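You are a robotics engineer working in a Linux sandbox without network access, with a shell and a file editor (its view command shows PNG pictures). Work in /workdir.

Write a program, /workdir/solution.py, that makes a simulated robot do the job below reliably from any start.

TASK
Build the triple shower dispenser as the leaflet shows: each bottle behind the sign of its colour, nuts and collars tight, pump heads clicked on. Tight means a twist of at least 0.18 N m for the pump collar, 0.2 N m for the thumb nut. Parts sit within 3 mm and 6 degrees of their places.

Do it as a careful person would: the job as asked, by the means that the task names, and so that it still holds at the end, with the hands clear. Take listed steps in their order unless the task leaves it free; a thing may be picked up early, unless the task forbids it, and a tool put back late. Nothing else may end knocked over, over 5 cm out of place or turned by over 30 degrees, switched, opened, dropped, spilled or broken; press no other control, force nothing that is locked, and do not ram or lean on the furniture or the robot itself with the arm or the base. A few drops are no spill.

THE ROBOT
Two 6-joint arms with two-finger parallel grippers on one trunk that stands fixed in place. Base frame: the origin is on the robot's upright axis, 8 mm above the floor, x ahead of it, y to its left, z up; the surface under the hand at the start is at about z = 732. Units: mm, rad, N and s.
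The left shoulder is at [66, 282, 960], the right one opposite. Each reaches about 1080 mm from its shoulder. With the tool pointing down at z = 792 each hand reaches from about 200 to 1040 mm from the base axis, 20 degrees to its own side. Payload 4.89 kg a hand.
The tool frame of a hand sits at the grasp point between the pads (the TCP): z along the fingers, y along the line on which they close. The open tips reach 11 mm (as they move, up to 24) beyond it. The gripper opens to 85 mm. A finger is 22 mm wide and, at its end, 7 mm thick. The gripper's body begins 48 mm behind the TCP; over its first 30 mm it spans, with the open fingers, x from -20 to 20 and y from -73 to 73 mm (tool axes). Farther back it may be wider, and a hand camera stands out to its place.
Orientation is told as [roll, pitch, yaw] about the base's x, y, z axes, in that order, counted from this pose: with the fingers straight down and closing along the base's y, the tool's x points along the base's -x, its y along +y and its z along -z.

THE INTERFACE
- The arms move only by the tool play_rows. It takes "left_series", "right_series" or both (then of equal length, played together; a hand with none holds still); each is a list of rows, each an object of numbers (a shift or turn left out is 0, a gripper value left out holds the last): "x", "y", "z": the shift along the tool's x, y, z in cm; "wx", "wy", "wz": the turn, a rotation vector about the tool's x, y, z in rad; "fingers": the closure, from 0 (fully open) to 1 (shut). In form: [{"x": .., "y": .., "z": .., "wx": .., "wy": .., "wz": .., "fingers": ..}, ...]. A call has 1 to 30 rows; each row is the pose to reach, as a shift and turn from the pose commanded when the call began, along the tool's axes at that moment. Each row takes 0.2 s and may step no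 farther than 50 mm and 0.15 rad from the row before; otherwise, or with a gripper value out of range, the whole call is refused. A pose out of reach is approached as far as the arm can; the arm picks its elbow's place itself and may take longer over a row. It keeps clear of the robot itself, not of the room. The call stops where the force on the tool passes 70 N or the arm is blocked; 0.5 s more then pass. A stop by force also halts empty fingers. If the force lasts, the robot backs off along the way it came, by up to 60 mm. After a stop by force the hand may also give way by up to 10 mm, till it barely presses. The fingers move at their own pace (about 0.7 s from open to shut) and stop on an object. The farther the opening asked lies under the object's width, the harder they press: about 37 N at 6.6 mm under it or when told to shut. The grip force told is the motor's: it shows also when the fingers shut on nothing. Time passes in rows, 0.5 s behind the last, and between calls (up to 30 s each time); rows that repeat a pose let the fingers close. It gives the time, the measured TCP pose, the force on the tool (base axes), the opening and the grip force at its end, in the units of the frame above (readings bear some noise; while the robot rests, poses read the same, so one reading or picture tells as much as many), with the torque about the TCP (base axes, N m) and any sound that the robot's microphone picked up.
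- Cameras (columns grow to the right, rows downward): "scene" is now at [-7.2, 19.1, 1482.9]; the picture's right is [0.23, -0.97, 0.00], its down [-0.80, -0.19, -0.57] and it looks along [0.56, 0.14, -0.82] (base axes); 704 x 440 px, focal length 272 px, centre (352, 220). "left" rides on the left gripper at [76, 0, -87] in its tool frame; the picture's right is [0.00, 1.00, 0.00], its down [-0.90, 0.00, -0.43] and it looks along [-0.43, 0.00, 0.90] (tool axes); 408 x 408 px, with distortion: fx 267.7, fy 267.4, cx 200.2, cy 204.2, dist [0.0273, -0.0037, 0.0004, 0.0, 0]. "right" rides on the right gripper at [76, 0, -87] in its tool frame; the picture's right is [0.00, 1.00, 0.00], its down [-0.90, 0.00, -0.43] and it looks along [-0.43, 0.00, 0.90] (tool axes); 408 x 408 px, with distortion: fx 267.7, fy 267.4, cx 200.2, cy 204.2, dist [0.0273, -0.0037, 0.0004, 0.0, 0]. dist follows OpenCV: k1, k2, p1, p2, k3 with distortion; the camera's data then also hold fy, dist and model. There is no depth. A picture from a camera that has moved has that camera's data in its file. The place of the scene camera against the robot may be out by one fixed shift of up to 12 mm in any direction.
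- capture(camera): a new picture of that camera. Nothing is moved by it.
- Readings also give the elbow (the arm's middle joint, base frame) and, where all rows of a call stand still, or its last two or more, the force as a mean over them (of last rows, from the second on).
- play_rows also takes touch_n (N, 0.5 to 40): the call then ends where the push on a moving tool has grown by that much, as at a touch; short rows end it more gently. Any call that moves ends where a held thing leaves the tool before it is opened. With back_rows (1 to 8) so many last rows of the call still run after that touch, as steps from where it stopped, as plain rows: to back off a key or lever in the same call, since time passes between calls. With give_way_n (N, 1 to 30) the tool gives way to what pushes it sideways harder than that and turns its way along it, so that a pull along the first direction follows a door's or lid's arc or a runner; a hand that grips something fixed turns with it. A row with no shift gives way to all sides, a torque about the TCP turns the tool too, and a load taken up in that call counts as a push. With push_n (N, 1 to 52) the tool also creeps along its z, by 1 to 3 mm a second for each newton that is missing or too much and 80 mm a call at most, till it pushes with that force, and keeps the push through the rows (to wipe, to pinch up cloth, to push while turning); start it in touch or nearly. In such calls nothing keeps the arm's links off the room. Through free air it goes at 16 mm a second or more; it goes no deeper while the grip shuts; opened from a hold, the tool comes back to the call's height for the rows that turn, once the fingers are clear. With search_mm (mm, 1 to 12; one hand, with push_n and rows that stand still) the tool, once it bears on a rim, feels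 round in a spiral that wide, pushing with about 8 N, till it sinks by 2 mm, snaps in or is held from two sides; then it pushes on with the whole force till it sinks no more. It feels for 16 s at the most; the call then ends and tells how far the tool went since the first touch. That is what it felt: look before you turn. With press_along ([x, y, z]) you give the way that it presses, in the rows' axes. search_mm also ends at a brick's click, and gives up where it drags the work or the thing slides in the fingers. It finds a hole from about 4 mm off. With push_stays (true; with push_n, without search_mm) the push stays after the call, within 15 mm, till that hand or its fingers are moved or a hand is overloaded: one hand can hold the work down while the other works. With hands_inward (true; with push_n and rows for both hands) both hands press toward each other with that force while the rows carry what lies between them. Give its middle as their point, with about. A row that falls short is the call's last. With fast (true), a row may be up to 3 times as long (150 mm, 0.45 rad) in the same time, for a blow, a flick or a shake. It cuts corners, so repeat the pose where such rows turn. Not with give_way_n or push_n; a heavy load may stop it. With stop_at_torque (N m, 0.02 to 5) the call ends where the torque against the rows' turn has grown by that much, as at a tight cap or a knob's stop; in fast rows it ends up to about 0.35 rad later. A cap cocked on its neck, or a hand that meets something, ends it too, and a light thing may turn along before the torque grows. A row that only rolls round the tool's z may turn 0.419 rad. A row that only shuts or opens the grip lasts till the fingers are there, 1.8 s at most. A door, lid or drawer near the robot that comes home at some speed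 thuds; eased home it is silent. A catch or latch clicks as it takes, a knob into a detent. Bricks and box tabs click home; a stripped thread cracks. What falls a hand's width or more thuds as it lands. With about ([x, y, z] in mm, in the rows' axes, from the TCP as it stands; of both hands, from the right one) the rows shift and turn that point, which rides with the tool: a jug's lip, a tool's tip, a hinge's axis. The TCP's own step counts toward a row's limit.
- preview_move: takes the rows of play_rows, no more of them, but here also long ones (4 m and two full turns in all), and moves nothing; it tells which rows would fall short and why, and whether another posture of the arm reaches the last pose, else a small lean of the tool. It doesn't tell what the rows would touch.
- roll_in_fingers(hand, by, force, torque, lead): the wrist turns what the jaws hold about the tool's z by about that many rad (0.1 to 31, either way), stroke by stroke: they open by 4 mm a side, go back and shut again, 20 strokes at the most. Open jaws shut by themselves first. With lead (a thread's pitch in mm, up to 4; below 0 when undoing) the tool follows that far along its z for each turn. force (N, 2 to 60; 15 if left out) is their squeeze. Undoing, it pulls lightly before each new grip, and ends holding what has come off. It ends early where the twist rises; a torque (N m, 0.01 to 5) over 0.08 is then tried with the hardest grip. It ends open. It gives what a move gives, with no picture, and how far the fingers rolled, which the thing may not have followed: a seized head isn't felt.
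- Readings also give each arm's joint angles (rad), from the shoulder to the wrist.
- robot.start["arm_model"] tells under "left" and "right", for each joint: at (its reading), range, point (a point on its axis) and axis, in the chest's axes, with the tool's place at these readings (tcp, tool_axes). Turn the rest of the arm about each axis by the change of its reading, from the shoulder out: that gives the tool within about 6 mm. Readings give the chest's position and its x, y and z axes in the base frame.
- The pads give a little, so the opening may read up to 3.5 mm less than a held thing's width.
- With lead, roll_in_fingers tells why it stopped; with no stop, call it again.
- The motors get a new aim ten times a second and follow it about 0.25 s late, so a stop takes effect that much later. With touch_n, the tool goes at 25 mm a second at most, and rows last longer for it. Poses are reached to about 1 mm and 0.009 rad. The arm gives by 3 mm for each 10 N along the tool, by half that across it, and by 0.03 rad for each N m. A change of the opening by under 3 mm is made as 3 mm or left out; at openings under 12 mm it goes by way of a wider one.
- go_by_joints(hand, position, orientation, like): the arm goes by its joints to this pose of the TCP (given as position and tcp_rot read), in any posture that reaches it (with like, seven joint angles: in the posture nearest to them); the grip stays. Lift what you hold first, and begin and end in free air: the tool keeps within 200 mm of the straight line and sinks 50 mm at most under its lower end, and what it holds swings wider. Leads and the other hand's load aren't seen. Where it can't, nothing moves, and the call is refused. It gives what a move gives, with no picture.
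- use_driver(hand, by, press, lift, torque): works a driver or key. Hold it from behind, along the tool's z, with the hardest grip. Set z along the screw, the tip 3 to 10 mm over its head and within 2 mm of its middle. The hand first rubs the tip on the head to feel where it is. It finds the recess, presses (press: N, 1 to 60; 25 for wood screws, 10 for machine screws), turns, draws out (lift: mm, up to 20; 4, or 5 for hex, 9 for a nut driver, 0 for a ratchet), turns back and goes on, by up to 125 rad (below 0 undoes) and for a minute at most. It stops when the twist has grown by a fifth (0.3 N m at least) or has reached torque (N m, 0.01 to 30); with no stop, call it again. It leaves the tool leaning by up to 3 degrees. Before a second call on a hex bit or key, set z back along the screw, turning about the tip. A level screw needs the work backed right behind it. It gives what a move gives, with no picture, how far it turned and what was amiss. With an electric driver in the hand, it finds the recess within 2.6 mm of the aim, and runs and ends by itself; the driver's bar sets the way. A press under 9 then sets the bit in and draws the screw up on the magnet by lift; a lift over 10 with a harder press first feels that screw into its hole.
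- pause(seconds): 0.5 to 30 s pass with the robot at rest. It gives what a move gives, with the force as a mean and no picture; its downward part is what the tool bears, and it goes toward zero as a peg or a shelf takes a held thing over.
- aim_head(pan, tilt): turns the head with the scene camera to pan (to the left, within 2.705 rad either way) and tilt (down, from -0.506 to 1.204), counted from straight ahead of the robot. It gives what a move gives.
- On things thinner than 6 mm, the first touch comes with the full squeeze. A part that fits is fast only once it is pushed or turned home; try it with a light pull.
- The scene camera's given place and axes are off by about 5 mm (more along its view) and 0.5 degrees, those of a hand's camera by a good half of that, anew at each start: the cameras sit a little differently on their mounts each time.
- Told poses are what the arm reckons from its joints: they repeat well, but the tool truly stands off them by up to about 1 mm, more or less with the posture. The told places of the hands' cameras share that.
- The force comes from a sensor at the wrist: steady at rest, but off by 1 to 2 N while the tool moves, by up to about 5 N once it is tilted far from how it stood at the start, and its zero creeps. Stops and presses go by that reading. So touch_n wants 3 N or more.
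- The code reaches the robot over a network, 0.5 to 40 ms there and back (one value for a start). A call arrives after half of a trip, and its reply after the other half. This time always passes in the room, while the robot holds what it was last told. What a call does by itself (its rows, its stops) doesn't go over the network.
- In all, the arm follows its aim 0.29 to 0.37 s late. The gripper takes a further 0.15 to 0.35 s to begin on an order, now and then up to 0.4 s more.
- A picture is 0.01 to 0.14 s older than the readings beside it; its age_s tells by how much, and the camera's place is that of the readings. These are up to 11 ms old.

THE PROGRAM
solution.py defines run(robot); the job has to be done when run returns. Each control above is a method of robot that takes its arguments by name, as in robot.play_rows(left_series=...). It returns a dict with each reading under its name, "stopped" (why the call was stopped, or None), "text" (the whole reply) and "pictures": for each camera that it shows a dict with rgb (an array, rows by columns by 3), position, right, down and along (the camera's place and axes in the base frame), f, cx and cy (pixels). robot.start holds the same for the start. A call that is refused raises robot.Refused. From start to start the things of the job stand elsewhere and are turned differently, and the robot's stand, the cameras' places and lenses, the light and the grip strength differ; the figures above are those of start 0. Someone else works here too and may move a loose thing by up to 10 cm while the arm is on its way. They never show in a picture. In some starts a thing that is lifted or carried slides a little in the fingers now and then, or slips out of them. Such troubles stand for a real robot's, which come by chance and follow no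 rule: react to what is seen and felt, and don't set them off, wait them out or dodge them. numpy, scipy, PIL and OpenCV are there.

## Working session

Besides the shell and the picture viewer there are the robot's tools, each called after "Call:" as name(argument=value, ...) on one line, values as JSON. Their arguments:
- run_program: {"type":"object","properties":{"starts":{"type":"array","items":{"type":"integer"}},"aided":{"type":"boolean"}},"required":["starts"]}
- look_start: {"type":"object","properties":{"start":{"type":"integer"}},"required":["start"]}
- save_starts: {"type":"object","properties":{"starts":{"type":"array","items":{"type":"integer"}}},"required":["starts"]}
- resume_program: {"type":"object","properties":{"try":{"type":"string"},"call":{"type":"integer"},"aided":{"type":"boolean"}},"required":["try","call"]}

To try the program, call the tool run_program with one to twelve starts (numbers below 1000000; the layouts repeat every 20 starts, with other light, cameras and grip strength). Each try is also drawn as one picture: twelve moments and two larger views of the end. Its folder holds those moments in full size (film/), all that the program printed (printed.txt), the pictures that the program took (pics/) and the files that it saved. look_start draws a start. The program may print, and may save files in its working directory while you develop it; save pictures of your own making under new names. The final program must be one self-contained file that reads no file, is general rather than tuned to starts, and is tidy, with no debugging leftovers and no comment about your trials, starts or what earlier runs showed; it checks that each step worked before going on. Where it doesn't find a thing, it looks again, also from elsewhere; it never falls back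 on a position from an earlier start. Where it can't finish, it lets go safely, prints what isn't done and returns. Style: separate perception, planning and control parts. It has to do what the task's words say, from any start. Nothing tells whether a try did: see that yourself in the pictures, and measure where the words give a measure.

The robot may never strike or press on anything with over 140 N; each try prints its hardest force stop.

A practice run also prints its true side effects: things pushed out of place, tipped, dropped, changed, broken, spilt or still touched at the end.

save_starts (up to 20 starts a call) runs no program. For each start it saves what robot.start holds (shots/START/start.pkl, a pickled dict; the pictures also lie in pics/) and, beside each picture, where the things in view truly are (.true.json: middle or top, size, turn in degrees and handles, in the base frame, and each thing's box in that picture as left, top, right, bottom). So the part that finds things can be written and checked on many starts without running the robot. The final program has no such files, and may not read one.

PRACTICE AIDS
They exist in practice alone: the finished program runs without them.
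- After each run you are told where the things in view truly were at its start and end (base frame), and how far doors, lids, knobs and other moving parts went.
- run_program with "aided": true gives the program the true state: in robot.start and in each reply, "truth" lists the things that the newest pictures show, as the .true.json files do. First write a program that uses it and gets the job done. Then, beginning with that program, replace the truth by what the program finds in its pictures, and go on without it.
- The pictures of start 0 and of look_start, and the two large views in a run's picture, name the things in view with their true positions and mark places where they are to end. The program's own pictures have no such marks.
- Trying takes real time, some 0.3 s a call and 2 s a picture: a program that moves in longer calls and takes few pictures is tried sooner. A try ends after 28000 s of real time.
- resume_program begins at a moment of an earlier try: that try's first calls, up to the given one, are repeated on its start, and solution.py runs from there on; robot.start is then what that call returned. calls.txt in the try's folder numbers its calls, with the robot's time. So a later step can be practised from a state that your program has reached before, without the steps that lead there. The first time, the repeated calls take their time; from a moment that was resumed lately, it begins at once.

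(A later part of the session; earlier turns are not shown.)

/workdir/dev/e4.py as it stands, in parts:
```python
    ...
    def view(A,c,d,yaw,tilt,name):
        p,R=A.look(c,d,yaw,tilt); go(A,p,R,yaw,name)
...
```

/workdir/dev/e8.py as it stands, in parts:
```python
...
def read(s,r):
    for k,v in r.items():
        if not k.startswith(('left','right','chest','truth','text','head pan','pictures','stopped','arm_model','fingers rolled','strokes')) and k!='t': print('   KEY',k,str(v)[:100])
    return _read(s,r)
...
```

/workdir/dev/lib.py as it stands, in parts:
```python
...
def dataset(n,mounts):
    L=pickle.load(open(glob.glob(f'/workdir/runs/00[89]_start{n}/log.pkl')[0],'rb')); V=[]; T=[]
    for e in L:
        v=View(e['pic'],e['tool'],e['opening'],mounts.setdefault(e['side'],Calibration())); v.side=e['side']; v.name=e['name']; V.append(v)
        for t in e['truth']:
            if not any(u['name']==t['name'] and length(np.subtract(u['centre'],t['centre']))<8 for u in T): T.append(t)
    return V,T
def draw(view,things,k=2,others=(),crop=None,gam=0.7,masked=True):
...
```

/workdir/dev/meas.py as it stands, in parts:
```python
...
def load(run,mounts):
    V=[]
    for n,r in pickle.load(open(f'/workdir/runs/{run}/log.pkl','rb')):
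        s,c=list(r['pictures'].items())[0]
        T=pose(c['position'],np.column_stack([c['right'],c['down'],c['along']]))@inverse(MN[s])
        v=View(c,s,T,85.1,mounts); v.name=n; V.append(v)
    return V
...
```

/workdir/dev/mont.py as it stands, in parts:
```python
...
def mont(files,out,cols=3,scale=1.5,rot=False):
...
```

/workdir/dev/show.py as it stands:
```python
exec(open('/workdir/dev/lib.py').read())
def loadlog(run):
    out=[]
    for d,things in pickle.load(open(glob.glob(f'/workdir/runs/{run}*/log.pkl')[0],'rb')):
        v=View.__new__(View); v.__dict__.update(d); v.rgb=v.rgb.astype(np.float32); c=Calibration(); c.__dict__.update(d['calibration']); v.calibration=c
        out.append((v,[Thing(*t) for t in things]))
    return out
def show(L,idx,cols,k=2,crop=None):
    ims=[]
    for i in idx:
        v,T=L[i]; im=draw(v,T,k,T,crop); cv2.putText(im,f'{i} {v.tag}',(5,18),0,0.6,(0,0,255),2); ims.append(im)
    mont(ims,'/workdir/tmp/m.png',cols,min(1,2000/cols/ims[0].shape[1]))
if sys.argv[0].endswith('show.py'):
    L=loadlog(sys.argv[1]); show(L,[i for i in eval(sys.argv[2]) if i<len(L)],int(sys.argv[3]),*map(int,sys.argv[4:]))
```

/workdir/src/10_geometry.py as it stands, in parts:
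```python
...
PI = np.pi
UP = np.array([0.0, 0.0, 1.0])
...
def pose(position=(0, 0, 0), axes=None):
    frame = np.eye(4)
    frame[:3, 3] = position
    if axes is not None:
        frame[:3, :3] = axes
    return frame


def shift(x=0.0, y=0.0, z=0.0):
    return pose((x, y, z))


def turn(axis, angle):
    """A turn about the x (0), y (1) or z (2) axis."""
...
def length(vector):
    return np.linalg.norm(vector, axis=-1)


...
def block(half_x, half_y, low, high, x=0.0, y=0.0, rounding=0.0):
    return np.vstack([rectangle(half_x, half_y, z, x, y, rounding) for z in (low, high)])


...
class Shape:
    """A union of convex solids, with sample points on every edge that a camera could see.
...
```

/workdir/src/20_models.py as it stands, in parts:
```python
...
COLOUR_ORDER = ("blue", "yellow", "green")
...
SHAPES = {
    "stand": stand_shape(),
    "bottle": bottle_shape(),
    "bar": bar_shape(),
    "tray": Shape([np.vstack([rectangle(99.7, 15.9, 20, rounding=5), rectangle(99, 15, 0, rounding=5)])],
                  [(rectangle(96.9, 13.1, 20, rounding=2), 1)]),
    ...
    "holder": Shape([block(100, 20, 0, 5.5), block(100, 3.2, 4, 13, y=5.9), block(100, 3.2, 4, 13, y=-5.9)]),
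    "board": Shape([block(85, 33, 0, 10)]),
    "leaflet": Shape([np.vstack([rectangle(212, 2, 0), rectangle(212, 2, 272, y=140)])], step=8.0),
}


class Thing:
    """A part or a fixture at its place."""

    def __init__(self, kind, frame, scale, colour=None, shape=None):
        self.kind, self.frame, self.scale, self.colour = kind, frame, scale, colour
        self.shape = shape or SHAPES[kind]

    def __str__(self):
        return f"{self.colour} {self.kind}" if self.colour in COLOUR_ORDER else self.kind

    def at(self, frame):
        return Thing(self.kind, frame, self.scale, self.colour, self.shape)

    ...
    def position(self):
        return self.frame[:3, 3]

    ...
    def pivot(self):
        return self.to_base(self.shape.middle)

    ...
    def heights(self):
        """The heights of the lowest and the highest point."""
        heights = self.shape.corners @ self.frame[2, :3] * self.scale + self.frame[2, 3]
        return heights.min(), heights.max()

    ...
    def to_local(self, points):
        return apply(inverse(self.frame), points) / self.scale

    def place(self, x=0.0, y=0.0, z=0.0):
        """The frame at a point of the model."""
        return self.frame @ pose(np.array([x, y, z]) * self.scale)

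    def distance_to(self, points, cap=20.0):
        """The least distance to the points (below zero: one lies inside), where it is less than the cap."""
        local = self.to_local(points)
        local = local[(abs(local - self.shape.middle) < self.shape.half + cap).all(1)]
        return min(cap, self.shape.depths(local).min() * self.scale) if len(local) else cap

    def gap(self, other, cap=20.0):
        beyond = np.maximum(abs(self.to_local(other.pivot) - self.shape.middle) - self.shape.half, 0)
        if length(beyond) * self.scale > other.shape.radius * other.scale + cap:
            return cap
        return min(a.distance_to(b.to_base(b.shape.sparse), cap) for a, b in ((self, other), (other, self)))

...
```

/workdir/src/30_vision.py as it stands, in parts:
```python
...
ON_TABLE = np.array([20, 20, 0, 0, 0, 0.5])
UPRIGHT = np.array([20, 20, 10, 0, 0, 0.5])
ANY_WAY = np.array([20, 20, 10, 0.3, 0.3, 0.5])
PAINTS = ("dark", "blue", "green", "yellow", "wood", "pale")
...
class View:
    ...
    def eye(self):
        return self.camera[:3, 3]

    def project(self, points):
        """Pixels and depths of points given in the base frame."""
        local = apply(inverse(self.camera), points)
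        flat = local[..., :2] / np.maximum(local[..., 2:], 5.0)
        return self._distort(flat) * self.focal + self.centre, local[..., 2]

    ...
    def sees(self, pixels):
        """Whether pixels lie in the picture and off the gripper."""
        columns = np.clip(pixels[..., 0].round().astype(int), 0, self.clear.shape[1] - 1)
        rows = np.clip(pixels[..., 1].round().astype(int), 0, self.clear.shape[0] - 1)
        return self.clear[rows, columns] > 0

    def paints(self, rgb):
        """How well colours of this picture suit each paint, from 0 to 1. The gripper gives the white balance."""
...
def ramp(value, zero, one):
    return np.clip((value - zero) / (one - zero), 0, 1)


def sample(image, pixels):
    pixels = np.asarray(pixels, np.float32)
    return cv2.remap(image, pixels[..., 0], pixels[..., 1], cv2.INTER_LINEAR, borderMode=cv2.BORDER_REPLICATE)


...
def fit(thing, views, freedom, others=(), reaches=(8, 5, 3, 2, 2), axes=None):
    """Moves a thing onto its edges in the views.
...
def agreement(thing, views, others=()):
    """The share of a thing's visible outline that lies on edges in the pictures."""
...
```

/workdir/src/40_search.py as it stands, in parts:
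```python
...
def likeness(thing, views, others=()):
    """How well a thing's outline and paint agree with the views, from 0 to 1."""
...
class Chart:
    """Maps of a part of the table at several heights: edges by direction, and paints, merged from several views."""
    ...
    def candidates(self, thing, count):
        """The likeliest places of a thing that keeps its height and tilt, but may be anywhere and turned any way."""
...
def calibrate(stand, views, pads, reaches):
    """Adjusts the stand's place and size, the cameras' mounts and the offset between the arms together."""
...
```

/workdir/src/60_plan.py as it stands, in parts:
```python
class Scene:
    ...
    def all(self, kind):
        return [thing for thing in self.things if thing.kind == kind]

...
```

View /workdir/tmp/m.png

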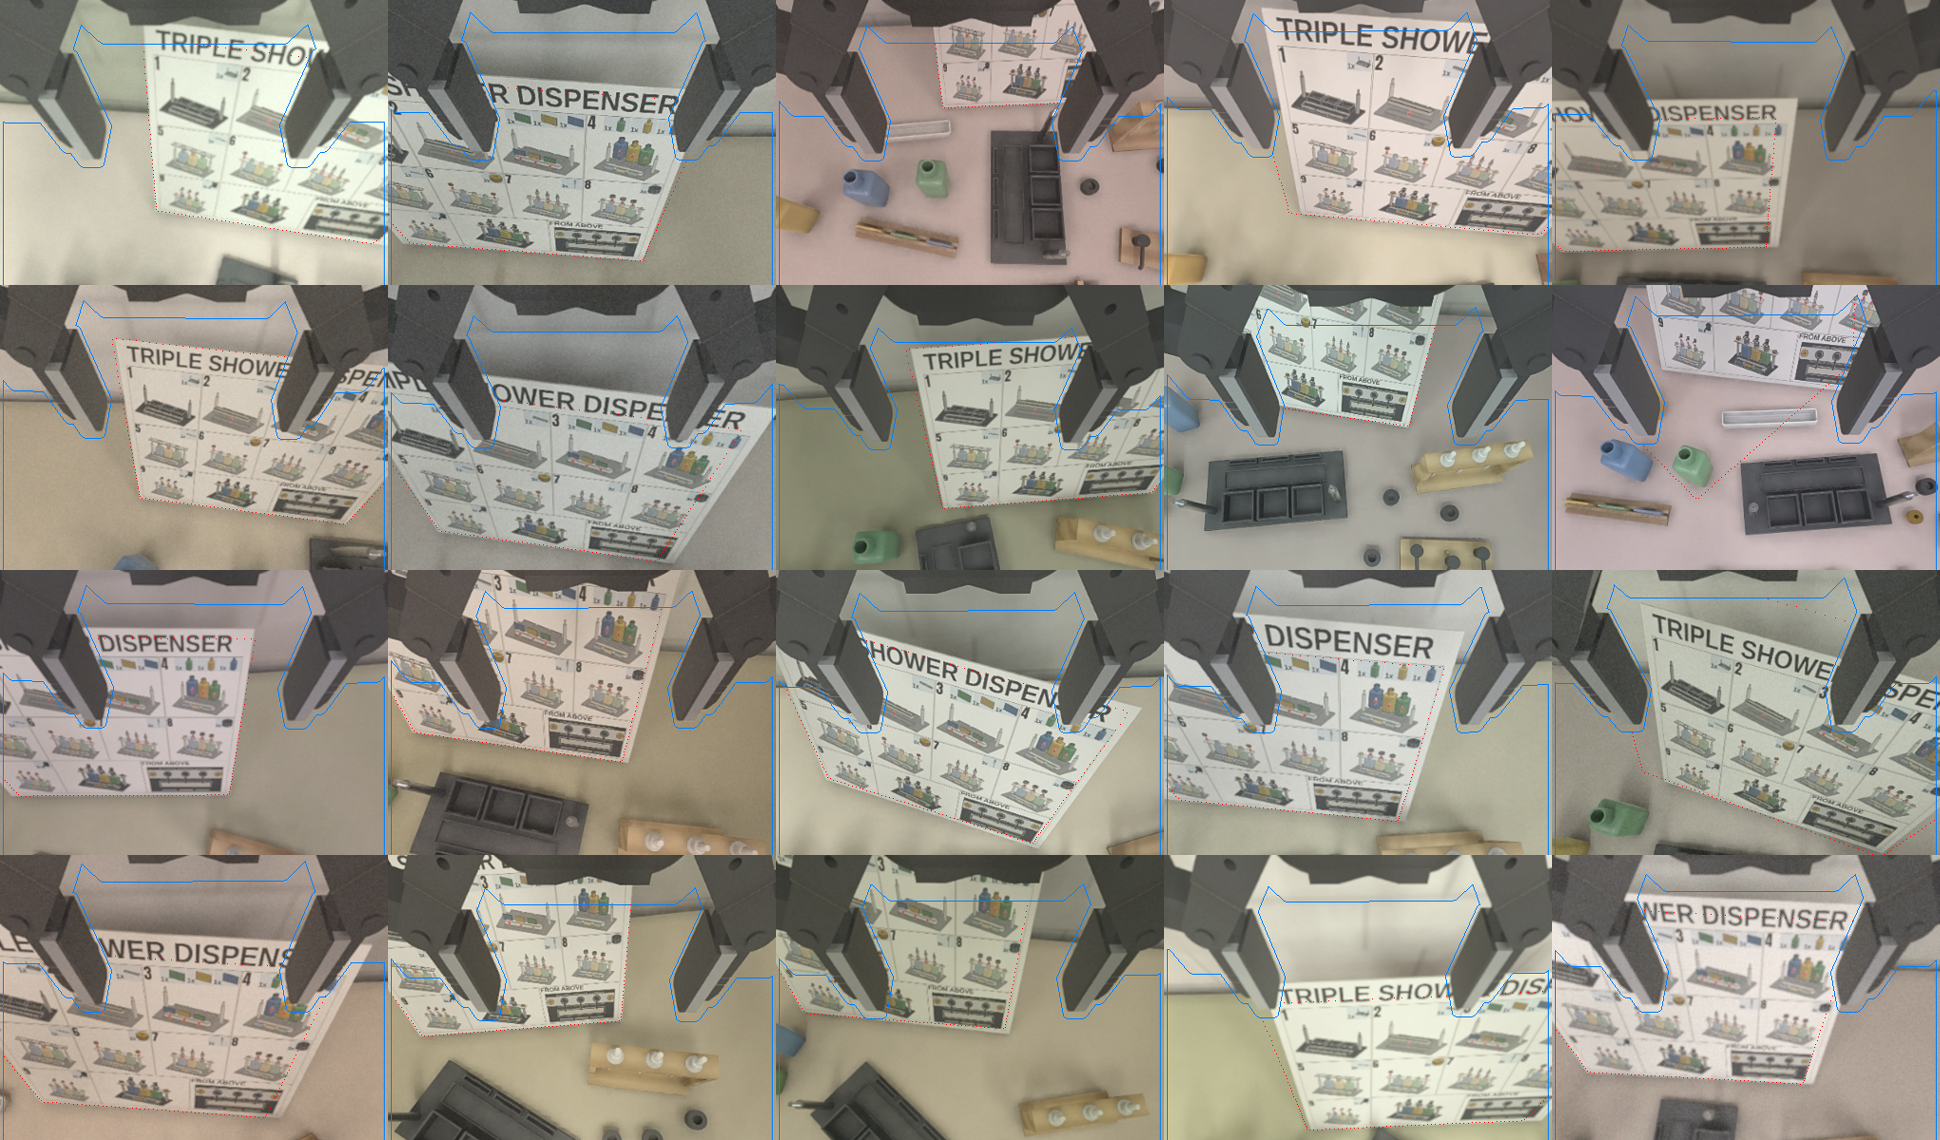

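```bash
cd /workdir && python3 - <<'E'
import re
p='src/20_models.py'; s=open(p).read()
s=s.replace('''    "board": Shape([block(85, 33, 0, 10)]),
''','''    "board": Shape([block(85, 33, 0, 10)]),
    "trestle": Shape([block(110, 6, 0, 15), block(6, 35, 0, 15, -100), block(6, 35, 0, 15, 100)]),
''')
s=s.replace('''

class Thing:''','''
SEATS = {"sign": ("holder", [(x + dx, 0, 5.5) for x in (-68, 0, 68) for dx in (-7, 0, 7)]),
         "insert": ("rack", [(x, 0, 8.5) for x in (-55, 0, 55)])}
# How a part may rest: the direction of its own frame that points down, and the height of what bears it.
RESTS = {
    "tray": [(-UP, 0), ((0, 1, 0), 0)],
    "sign": [(-UP, 5.5), ((0, 1, 0), 0)],
    "bottle": [(-UP, 0), ((1, 0, 0), 0)],
    "bar": [(-UP, 15.6), (-UP, 0)],
    "nut": [(-UP, 0), (UP, 0), ((1, 0, 0), 0)],
    "collar": [(-UP, 0), (UP, 0), ((1, 0, 0), 0)],
    "insert": [((1, 0, -0.097), 0)],
    "head": [(-UP, 10.4), ((0, -0.38, -1), 10), ((0, -0.38, -1), 0), (UP, 0), ((1, -0.2, -0.17), 0), ((-1, -0.2, -0.17), 0)],
}


class Thing:''')
s=s.replace('''    def distance_to(self''','''    def resting(self, down, height):
        """The thing over the origin, with that direction of its own pointing down and its lowest point at the height."""
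        thing = self.at(pose(axes=Rotation.align_vectors([-UP], [down])[0].as_matrix()))
        return self.at(shift(*-thing.pivot[:2], height - thing.heights[0]) @ thing.frame)

    def distance_to(self''')
open(p,'w').write(s)
E
cat > src/45_find.py <<'E'
# =============================================================================
# PERCEPTION: finding the things
# =============================================================================
TABLE_GUESS = 738.0
TABLE_AREA = (200, -650), (1200, 800)
KIT = ([("rack", None, 1), ("holder", None, 1), ("bar", None, 1)] + [("bottle", colour, 1) for colour in COLOUR_ORDER]
       + [("tray", None, 1), ("collar", None, 3), ("nut", None, 2), ("head", None, 3), ("board", None, 1), ("insert", None, 3)]
       + [("sign", colour, 1) for colour in COLOUR_ORDER])


def find_stand(views, pads):
    """Finds the stand and calibrates the cameras on it; None where it is not seen."""
    chart = Chart(views, TABLE_GUESS, (250, -450), (1100, 550), 4.0)
    places = [(score, Thing("stand", frame, scale)) for scale in np.arange(0.92, 1.09, 0.04)
              for score, frame in chart.candidates(Thing("stand", shift(z=TABLE_GUESS), scale), 1)]
    calibrations = [pair.view.calibration for pair in pads]
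    rough, results = [dict(vars(calibration)) for calibration in calibrations], []

    def restore(states):
        for calibration, state in zip(calibrations, states):
            vars(calibration).update(state)

    for (_, guess), angle in itertools.product(ranked(places)[:2], (0, PI)):
        restore(rough)
        stand = guess.at(guess.frame @ turn(2, angle))
        calibrate(stand, views, pads, (8, 6, 4, 3, 2))
        results.append((agreement(stand, views), stand, [dict(vars(calibration)) for calibration in calibrations]))
    _, stand, states = ranked(results + [(0.55, None, rough)])[0]
    restore(states)
    return stand


def find_leaflet(stand, views):
    """The leaflet leans behind the stand, where the pictures show the most print on white."""
    def print_on_white(view):
        light, patch = np.log(cv2.GaussianBlur(view.rgb.mean(2), (0, 0), 0.8) + 10), np.ones((9, 9), np.uint8)
        ink = cv2.morphologyEx(light, cv2.MORPH_BLACKHAT, patch) > 0.1
        paper = view.paints(cv2.dilate(view.rgb, patch))[..., PAINTS.index("pale")]
        return ((ramp(cv2.blur(ink * paper * view.clear, (21, 21)), 0, 0.1) - 0.5) * view.clear).astype(np.float32)

    prints = [print_on_white(view) for view in views]
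    sheet = np.array([(across, up, up) for across in np.linspace(-1, 1, 16) for up in np.linspace(0, 1, 10)])
    sheet = sheet * SHAPES["leaflet"].corners.max(0)
    best = np.r_[stand.position[:2] + (270, 0), -PI / 2, 0.98]
    for spans, counts in (((210, 400, 0.4, 0), (15, 17, 7, 1)), ((24, 36, 0.1, 0.08), (5, 5, 5, 5)),
                          ((8, 12, 0.03, 0.03), (5, 5, 3, 5))):
        grid = best + list(itertools.product(*(np.linspace(-span, span, count) for span, count in zip(spans, counts))))
        x, y, yaw, scale = grid.T[..., None]
        flat = (sheet[:, 0] + 1j * sheet[:, 1]) * scale * np.exp(1j * yaw) + x + 1j * y
        points = np.stack([flat.real, flat.imag, stand.position[2] + sheet[:, 2] * scale], -1)
        values = np.array([sample(image, view.project(points)[0]) for view, image in zip(views, prints)])
        best = grid[(values.sum(0) / ((values != 0).sum(0) + 0.3) * scale ** 2).mean(1).argmax()]
    leaflet = Thing("leaflet", shift(*best[:2], stand.position[2]) @ turn(2, best[2]), best[3])
    fit(leaflet, views, (0, 20, 0, 0, 0, 0.05), [stand], axes=leaflet.frame[:3, :3])
    return leaflet


def ranked(scored):
    return sorted(scored, key=lambda item: -item[0])


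def nearest_views(thing, views):
    return sorted(views, key=lambda view: length(view.eye - thing.pivot) - 300 * view.sees(view.project(thing.pivot)[0]))[:4]


def settle(thing, views, others):
    """Lets a nearly fitted thing find its height, and its tilt if that is clearly better. Gives likeness and thing."""
    level = thing.at(thing.frame)
    fit(level, views, UPRIGHT, others, (3, 2, 2))
    tilted = level.at(level.frame)
    fit(tilted, views, ANY_WAY, others, (5, 4, 3, 2, 2))
    return ranked([(likeness(level, views, others), level), (likeness(tilted, views, others) - 0.04, tilted)])[0]


def search(wanted, chart, others, count=1, guesses=()):
    """The likeliest things of the wanted kind on a chart that are none of the others, each with its likeness."""
    def stands_free(thing, neighbours):
        return all(thing.gap(other) > -2.0 for other in neighbours if other.kind != fixture) and not any(
            other.kind == "leaflet" and (abs(other.to_local(thing.pivot) - (0, 300, 0)) < (220, 300, 300)).all()
            for other in neighbours)

    fixture, seats = SEATS.get(wanted.kind, (None, ()))
    frames = list(guesses) + [other.place(*seat) for other in others if other.kind == fixture for seat in seats]
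    for index, (down, height) in enumerate(RESTS.get(wanted.kind, [(-UP, 0)])):
        places = chart.candidates(wanted.resting(down, chart.level + height * wanted.scale), count + 12)
        frames += [frame for _, frame in places if stands_free(wanted.at(frame), others)][:count + 2 * (index == 0)]
    rough = []
    for thing in map(wanted.at, frames):
        views = nearest_views(thing, chart.views)
        fit(thing, views, ON_TABLE, others, (6, 4, 3, 2))
        rough.append((likeness(thing, views, others), thing, views))
    found = []
    for score, thing in ranked([settle(thing, views, others) for _, thing, views in ranked(rough)[:2 * count + 2]]):
        if len(found) < count and stands_free(thing, others + [other for _, other in found]):
            found.append((score, thing))
    return found


def find_kit(stand, views):
    """All that the views show on the table."""
    things = [stand, find_leaflet(stand, views)]
    chart = Chart(views, stand.position[2], *TABLE_AREA, 3.0)
    for kind, colour, count in KIT:
        found = search(Thing(kind, np.eye(4), stand.scale, colour), chart, things, count)
        things += [thing for score, thing in found if score > 0.3]
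    bars = [thing for thing in things if thing.kind == "bar" and thing.position[2] > chart.level + 8]
    return things + [Thing("trestle", bar.place(z=-15.6), stand.scale) for bar in bars]


E
cat > dev/tdet.py <<'E'
exec(open('/workdir/dev/lib.py').read())
C=pickle.load(open('tmp/cal.pkl','rb'))
NAMES={'square bottle':'bottle','pump insert':'insert','pump collar':'collar','pump head':'head','drip tray':'tray','locking bar':'bar','shampoo sign':'sign','conditioner sign':'sign','body wash sign':'sign'}
_s=search
def search(w,*a,**k):
    r=_s(w,*a,**k); TXT.append(f"{w.kind[:2]}{(w.colour or '')[:1]} "+','.join('%d'%(100*q)+('' if t.frame[2,2]>.995 else '(%d)'%np.degrees(np.arccos(t.frame[2,2].clip(-1,1)))) for q,t in r)); return r
for n in map(int,sys.argv[1:]):
    mounts,f,sc=C[n]; V,T=dataset(n,mounts); t0=time.time(); TXT=[]
    found=find_kit(Thing('stand',f,sc),[v for v in V if v.name=='survey' or os.environ.get('ALL')])
    miss=[t['name'] for t in T if t['name'] in NAMES and not any(u.kind==NAMES[t['name']] and min(length((p-t['centre'])[:2]) for p in (u.pivot,u.position))<6 and (u.kind!='sign' or u.colour=={'s':'blue','c':'yellow','b':'green'}[t['name'][0]]) for u in found)]
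    print(n,' '.join(TXT),'t%.0f'%(time.time()-t0),miss or '',flush=True)
    pickle.dump([(t.kind,t.frame,t.scale,t.colour) for t in found],open(f'tmp/found{n}.pkl','wb'))
E
(python3 dev/tdet.py 0 1 2 3 4 5 6 7 8 9 > tmp/a.txt 2>&1 & python3 dev/tdet.py 10 11 12 13 14 15 16 17 18 19 > tmp/b.txt 2>&1; wait; tail -qn 10 tmp/a.txt tmp/b.txt)
```

```text
0 ra 76 ho 88 ba 91 bob 80 boy 78 bog 75 tr 82(94) co 88,88,86 nu 88,86 he 89,88,88 bo 68 in 78,78,75 sib 33 siy 80 sig 34(89) t17 ['body wash sign']
1 ra 78 ho 84 ba 89 bob 81 boy 85 bog 80 tr 80 co 89,88,87 nu 88,87 he 88,87,87 bo 51 in 84,79,78 sib 72 siy 73 sig 47 t16 ['body wash sign']
2 ra 74 ho 74 ba 90 bob 82 boy 71 bog 81 tr 76 co 87,86,83 nu 87,82 he 87,86,85 bo  in 81,80,78 sib 54 siy 58 sig 57 t17 
3 ra 80 ho 76 ba 94 bob 82 boy 80 bog 78 tr 80 co 89,88,88 nu 89,86 he 88,88,87 bo 61 in 78,78,77 sib 45(89) siy 77(8) sig 43 t17 ['shampoo sign', 'body wash sign']
4 ra 75 ho 86 ba 92 bob 83 boy 85 bog 73 tr 59 co 89,88,87 nu 82,69 he 87,86,84 bo  in 79,78,77 sib 47 siy 75(89) sig 62(89) t16 ['shampoo sign', 'conditioner sign', 'body wash sign']
5 ra 83 ho 81 ba 95 bob 79 boy 84 bog 83 tr 80(96) co 91,91,90 nu 84,75 he 86(180),79(25),79(25) bo 40 in 82,81,77 sib 63 siy 80(89) sig 43 t18 ['conditioner sign']
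6 ra 78 ho 78 ba 92 bob 86 boy 84 bog 86 tr 87(89) co 87,86,84 nu 86,75 he 89,87,86 bo  in 80,79,79 sib 53 siy 74(89) sig 29(11) t17 ['conditioner sign', 'body wash sign']
7 ra 80 ho 76 ba 93 bob 82 boy 83 bog 76 tr 75(88) co 89,89,86 nu 84,83 he 88,87,86 bo 66 in 82,79,78 sib 71(89) siy 71 sig 54 t17 ['shampoo sign', 'body wash sign']
8 ra 83 ho 70 ba 91 bob 84 boy 78 bog 84 tr 70 co 90,90,89 nu 87,82 he 87,87,86 bo 84 in 85,83,81 sib 63 siy 82 sig 74 t18 
9 ra 80 ho 72 ba 83 bob 75 boy 79 bog 76 tr 73 co 90,89,89 nu 88,85 he 88,87,87 bo 56 in 83,80,77 sib 61 siy 82 sig 71 t17 
10 ra 77 ho 75 ba 94 bob 78 boy 75 bog 76 tr 80 co 89,89,89 nu 84,83 he 88,86,84 bo 43 in 77,74,74 sib 50 siy 72 sig 44(89) t18 ['body wash sign']
11 ra 80 ho 85 ba 93 bob 81 boy 87 bog 84 tr 77 co 91,90,89 nu 89,84 he 87,86,86 bo  in 83,80,78 sib 80 siy 86 sig 60 t18 
12 ra 79 ho 80 ba 94 bob 78 boy 77 bog 81 tr 60 co 91,90,90 nu 91,85 he 87,86,86 bo  in 80,76,75 sib 70 siy 51 sig 49 t17 
13 ra 80 ho 78 ba 92 bob 81 boy 82 bog 75 tr 80 co 91,90,89 nu 88,86 he 90,88,88 bo  in 78,77,76 sib 66 siy 56(10) sig 32 t18 ['conditioner sign']
14 ra 79 ho 81 ba 93 bob 80 boy 82 bog 78 tr 79 co 89,88,83 nu 83,82 he 89,87,84 bo 65 in 81,80,79 sib 48 siy 56 sig 36 t17 
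15 ra 80 ho 82 ba 95 bob 76 boy 53 bog 58 tr 69 co 89,87,85 nu 86,75 he 89,87,87 bo  in 80,80,80 sib 28 siy 68 sig 13 t16 ['shampoo sign', 'body wash sign']
16 ra 83 ho 85 ba 93 bob 83 boy 85 bog 80 tr 76 co 91,90,90 nu 84,82 he 88,88,85 bo 37 in 84,84,80 sib 48 siy 88 sig 48 t18 
17 ra 77 ho 86 ba 92 bob 80 boy 77 bog 80 tr 83(96) co 89,88,88 nu 88,87 he 87,86,85 bo 63 in 79,78,78 sib 44 siy 65(89) sig 40(90) t18 ['conditioner sign', 'body wash sign']
18 ra 75 ho 55 ba 93 bob 77 boy 75 bog 79 tr 87(89) co 89,88,87 nu 89,78(9) he 89,88,88 bo  in 79,79,77 sib 58(14) siy 63(17) sig 36(89) t17 ['shampoo sign', 'conditioner sign', 'body wash sign']
19 ra 73 ho 75 ba 92 bob 82 boy 84 bog 78 tr 79 co 88,87,86 nu 81,68 he 87,86,86 bo 23 in 76,76,74 sib 63 siy 66 sig 35 t16 ['body wash sign']
```

```bash
cd /workdir && cat > tmp/a.py <<'E'
exec(open('/workdir/dev/show.py').read())
def opt(t,V,mk,p,others=(),free=ON_TABLE):
    p=np.array(p,float); t.shape=mk(p); q=fit(t,V,free,others,(10,8,5,3,2))
    for st in (3,2,1,1,.5,.5,.25):
        for i in range(len(p)):
            for s in (-1,1):
                p2=p.copy(); p2[i]+=s*st
                try: w=t.at(t.frame); w.shape=mk(p2); q2=fit(w,V,free,others,(4,2))
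                except Exception: continue
                if q2>q: q,p,t=q2,p2,w
    print(t.kind,'%.2f'%q,p); return t
F=[Thing(*t) for t in pickle.load(open(f'tmp/found0.pkl','rb'))]
L=loadlog('011')+loadlog('015')+loadlog('013'); ims=[]
for kind,mk,p in (('holder',lambda p:Shape([block(p[0],p[1],0,p[2]),block(p[3],p[4],3,p[5],y=p[6]),block(p[3],p[4],3,p[5],y=-p[6])]),(100,20,5.5,100,3.2,13,5.9)),('board',lambda p:Shape([block(p[0],p[1],0,p[2])]),(88,32,10)),('trestle',lambda p:Shape([block(p[0],p[1],0,p[5]),block(p[2],p[3],0,p[4],-p[0]),block(p[2],p[3],0,p[4],p[0])]),(100,6,6,35,15,8))):
    t=[t for t in F if t.kind==kind][0]; V=sorted([v for v,T in (L if kind!='trestle' else loadlog('015')+loadlog('013')) if v.sees(v.project(t.pivot)[0])],key=lambda v:length(v.eye-t.pivot))[:8]
    t=opt(t,V,mk,p); ims+=[draw(v,[t],2,[],110) for v in V[1::4]]
mont(ims,'tmp/m.png',3,1)
E
python3 tmp/a.py
```

```text
holder 0.81 [100.    20.     6.5   99.75   3.2   15.     5.9 ]
board 0.82 [86.   32.25 10.25]
trestle 0.79 [99.    5.75  5.   31.75 15.    5.25]
```

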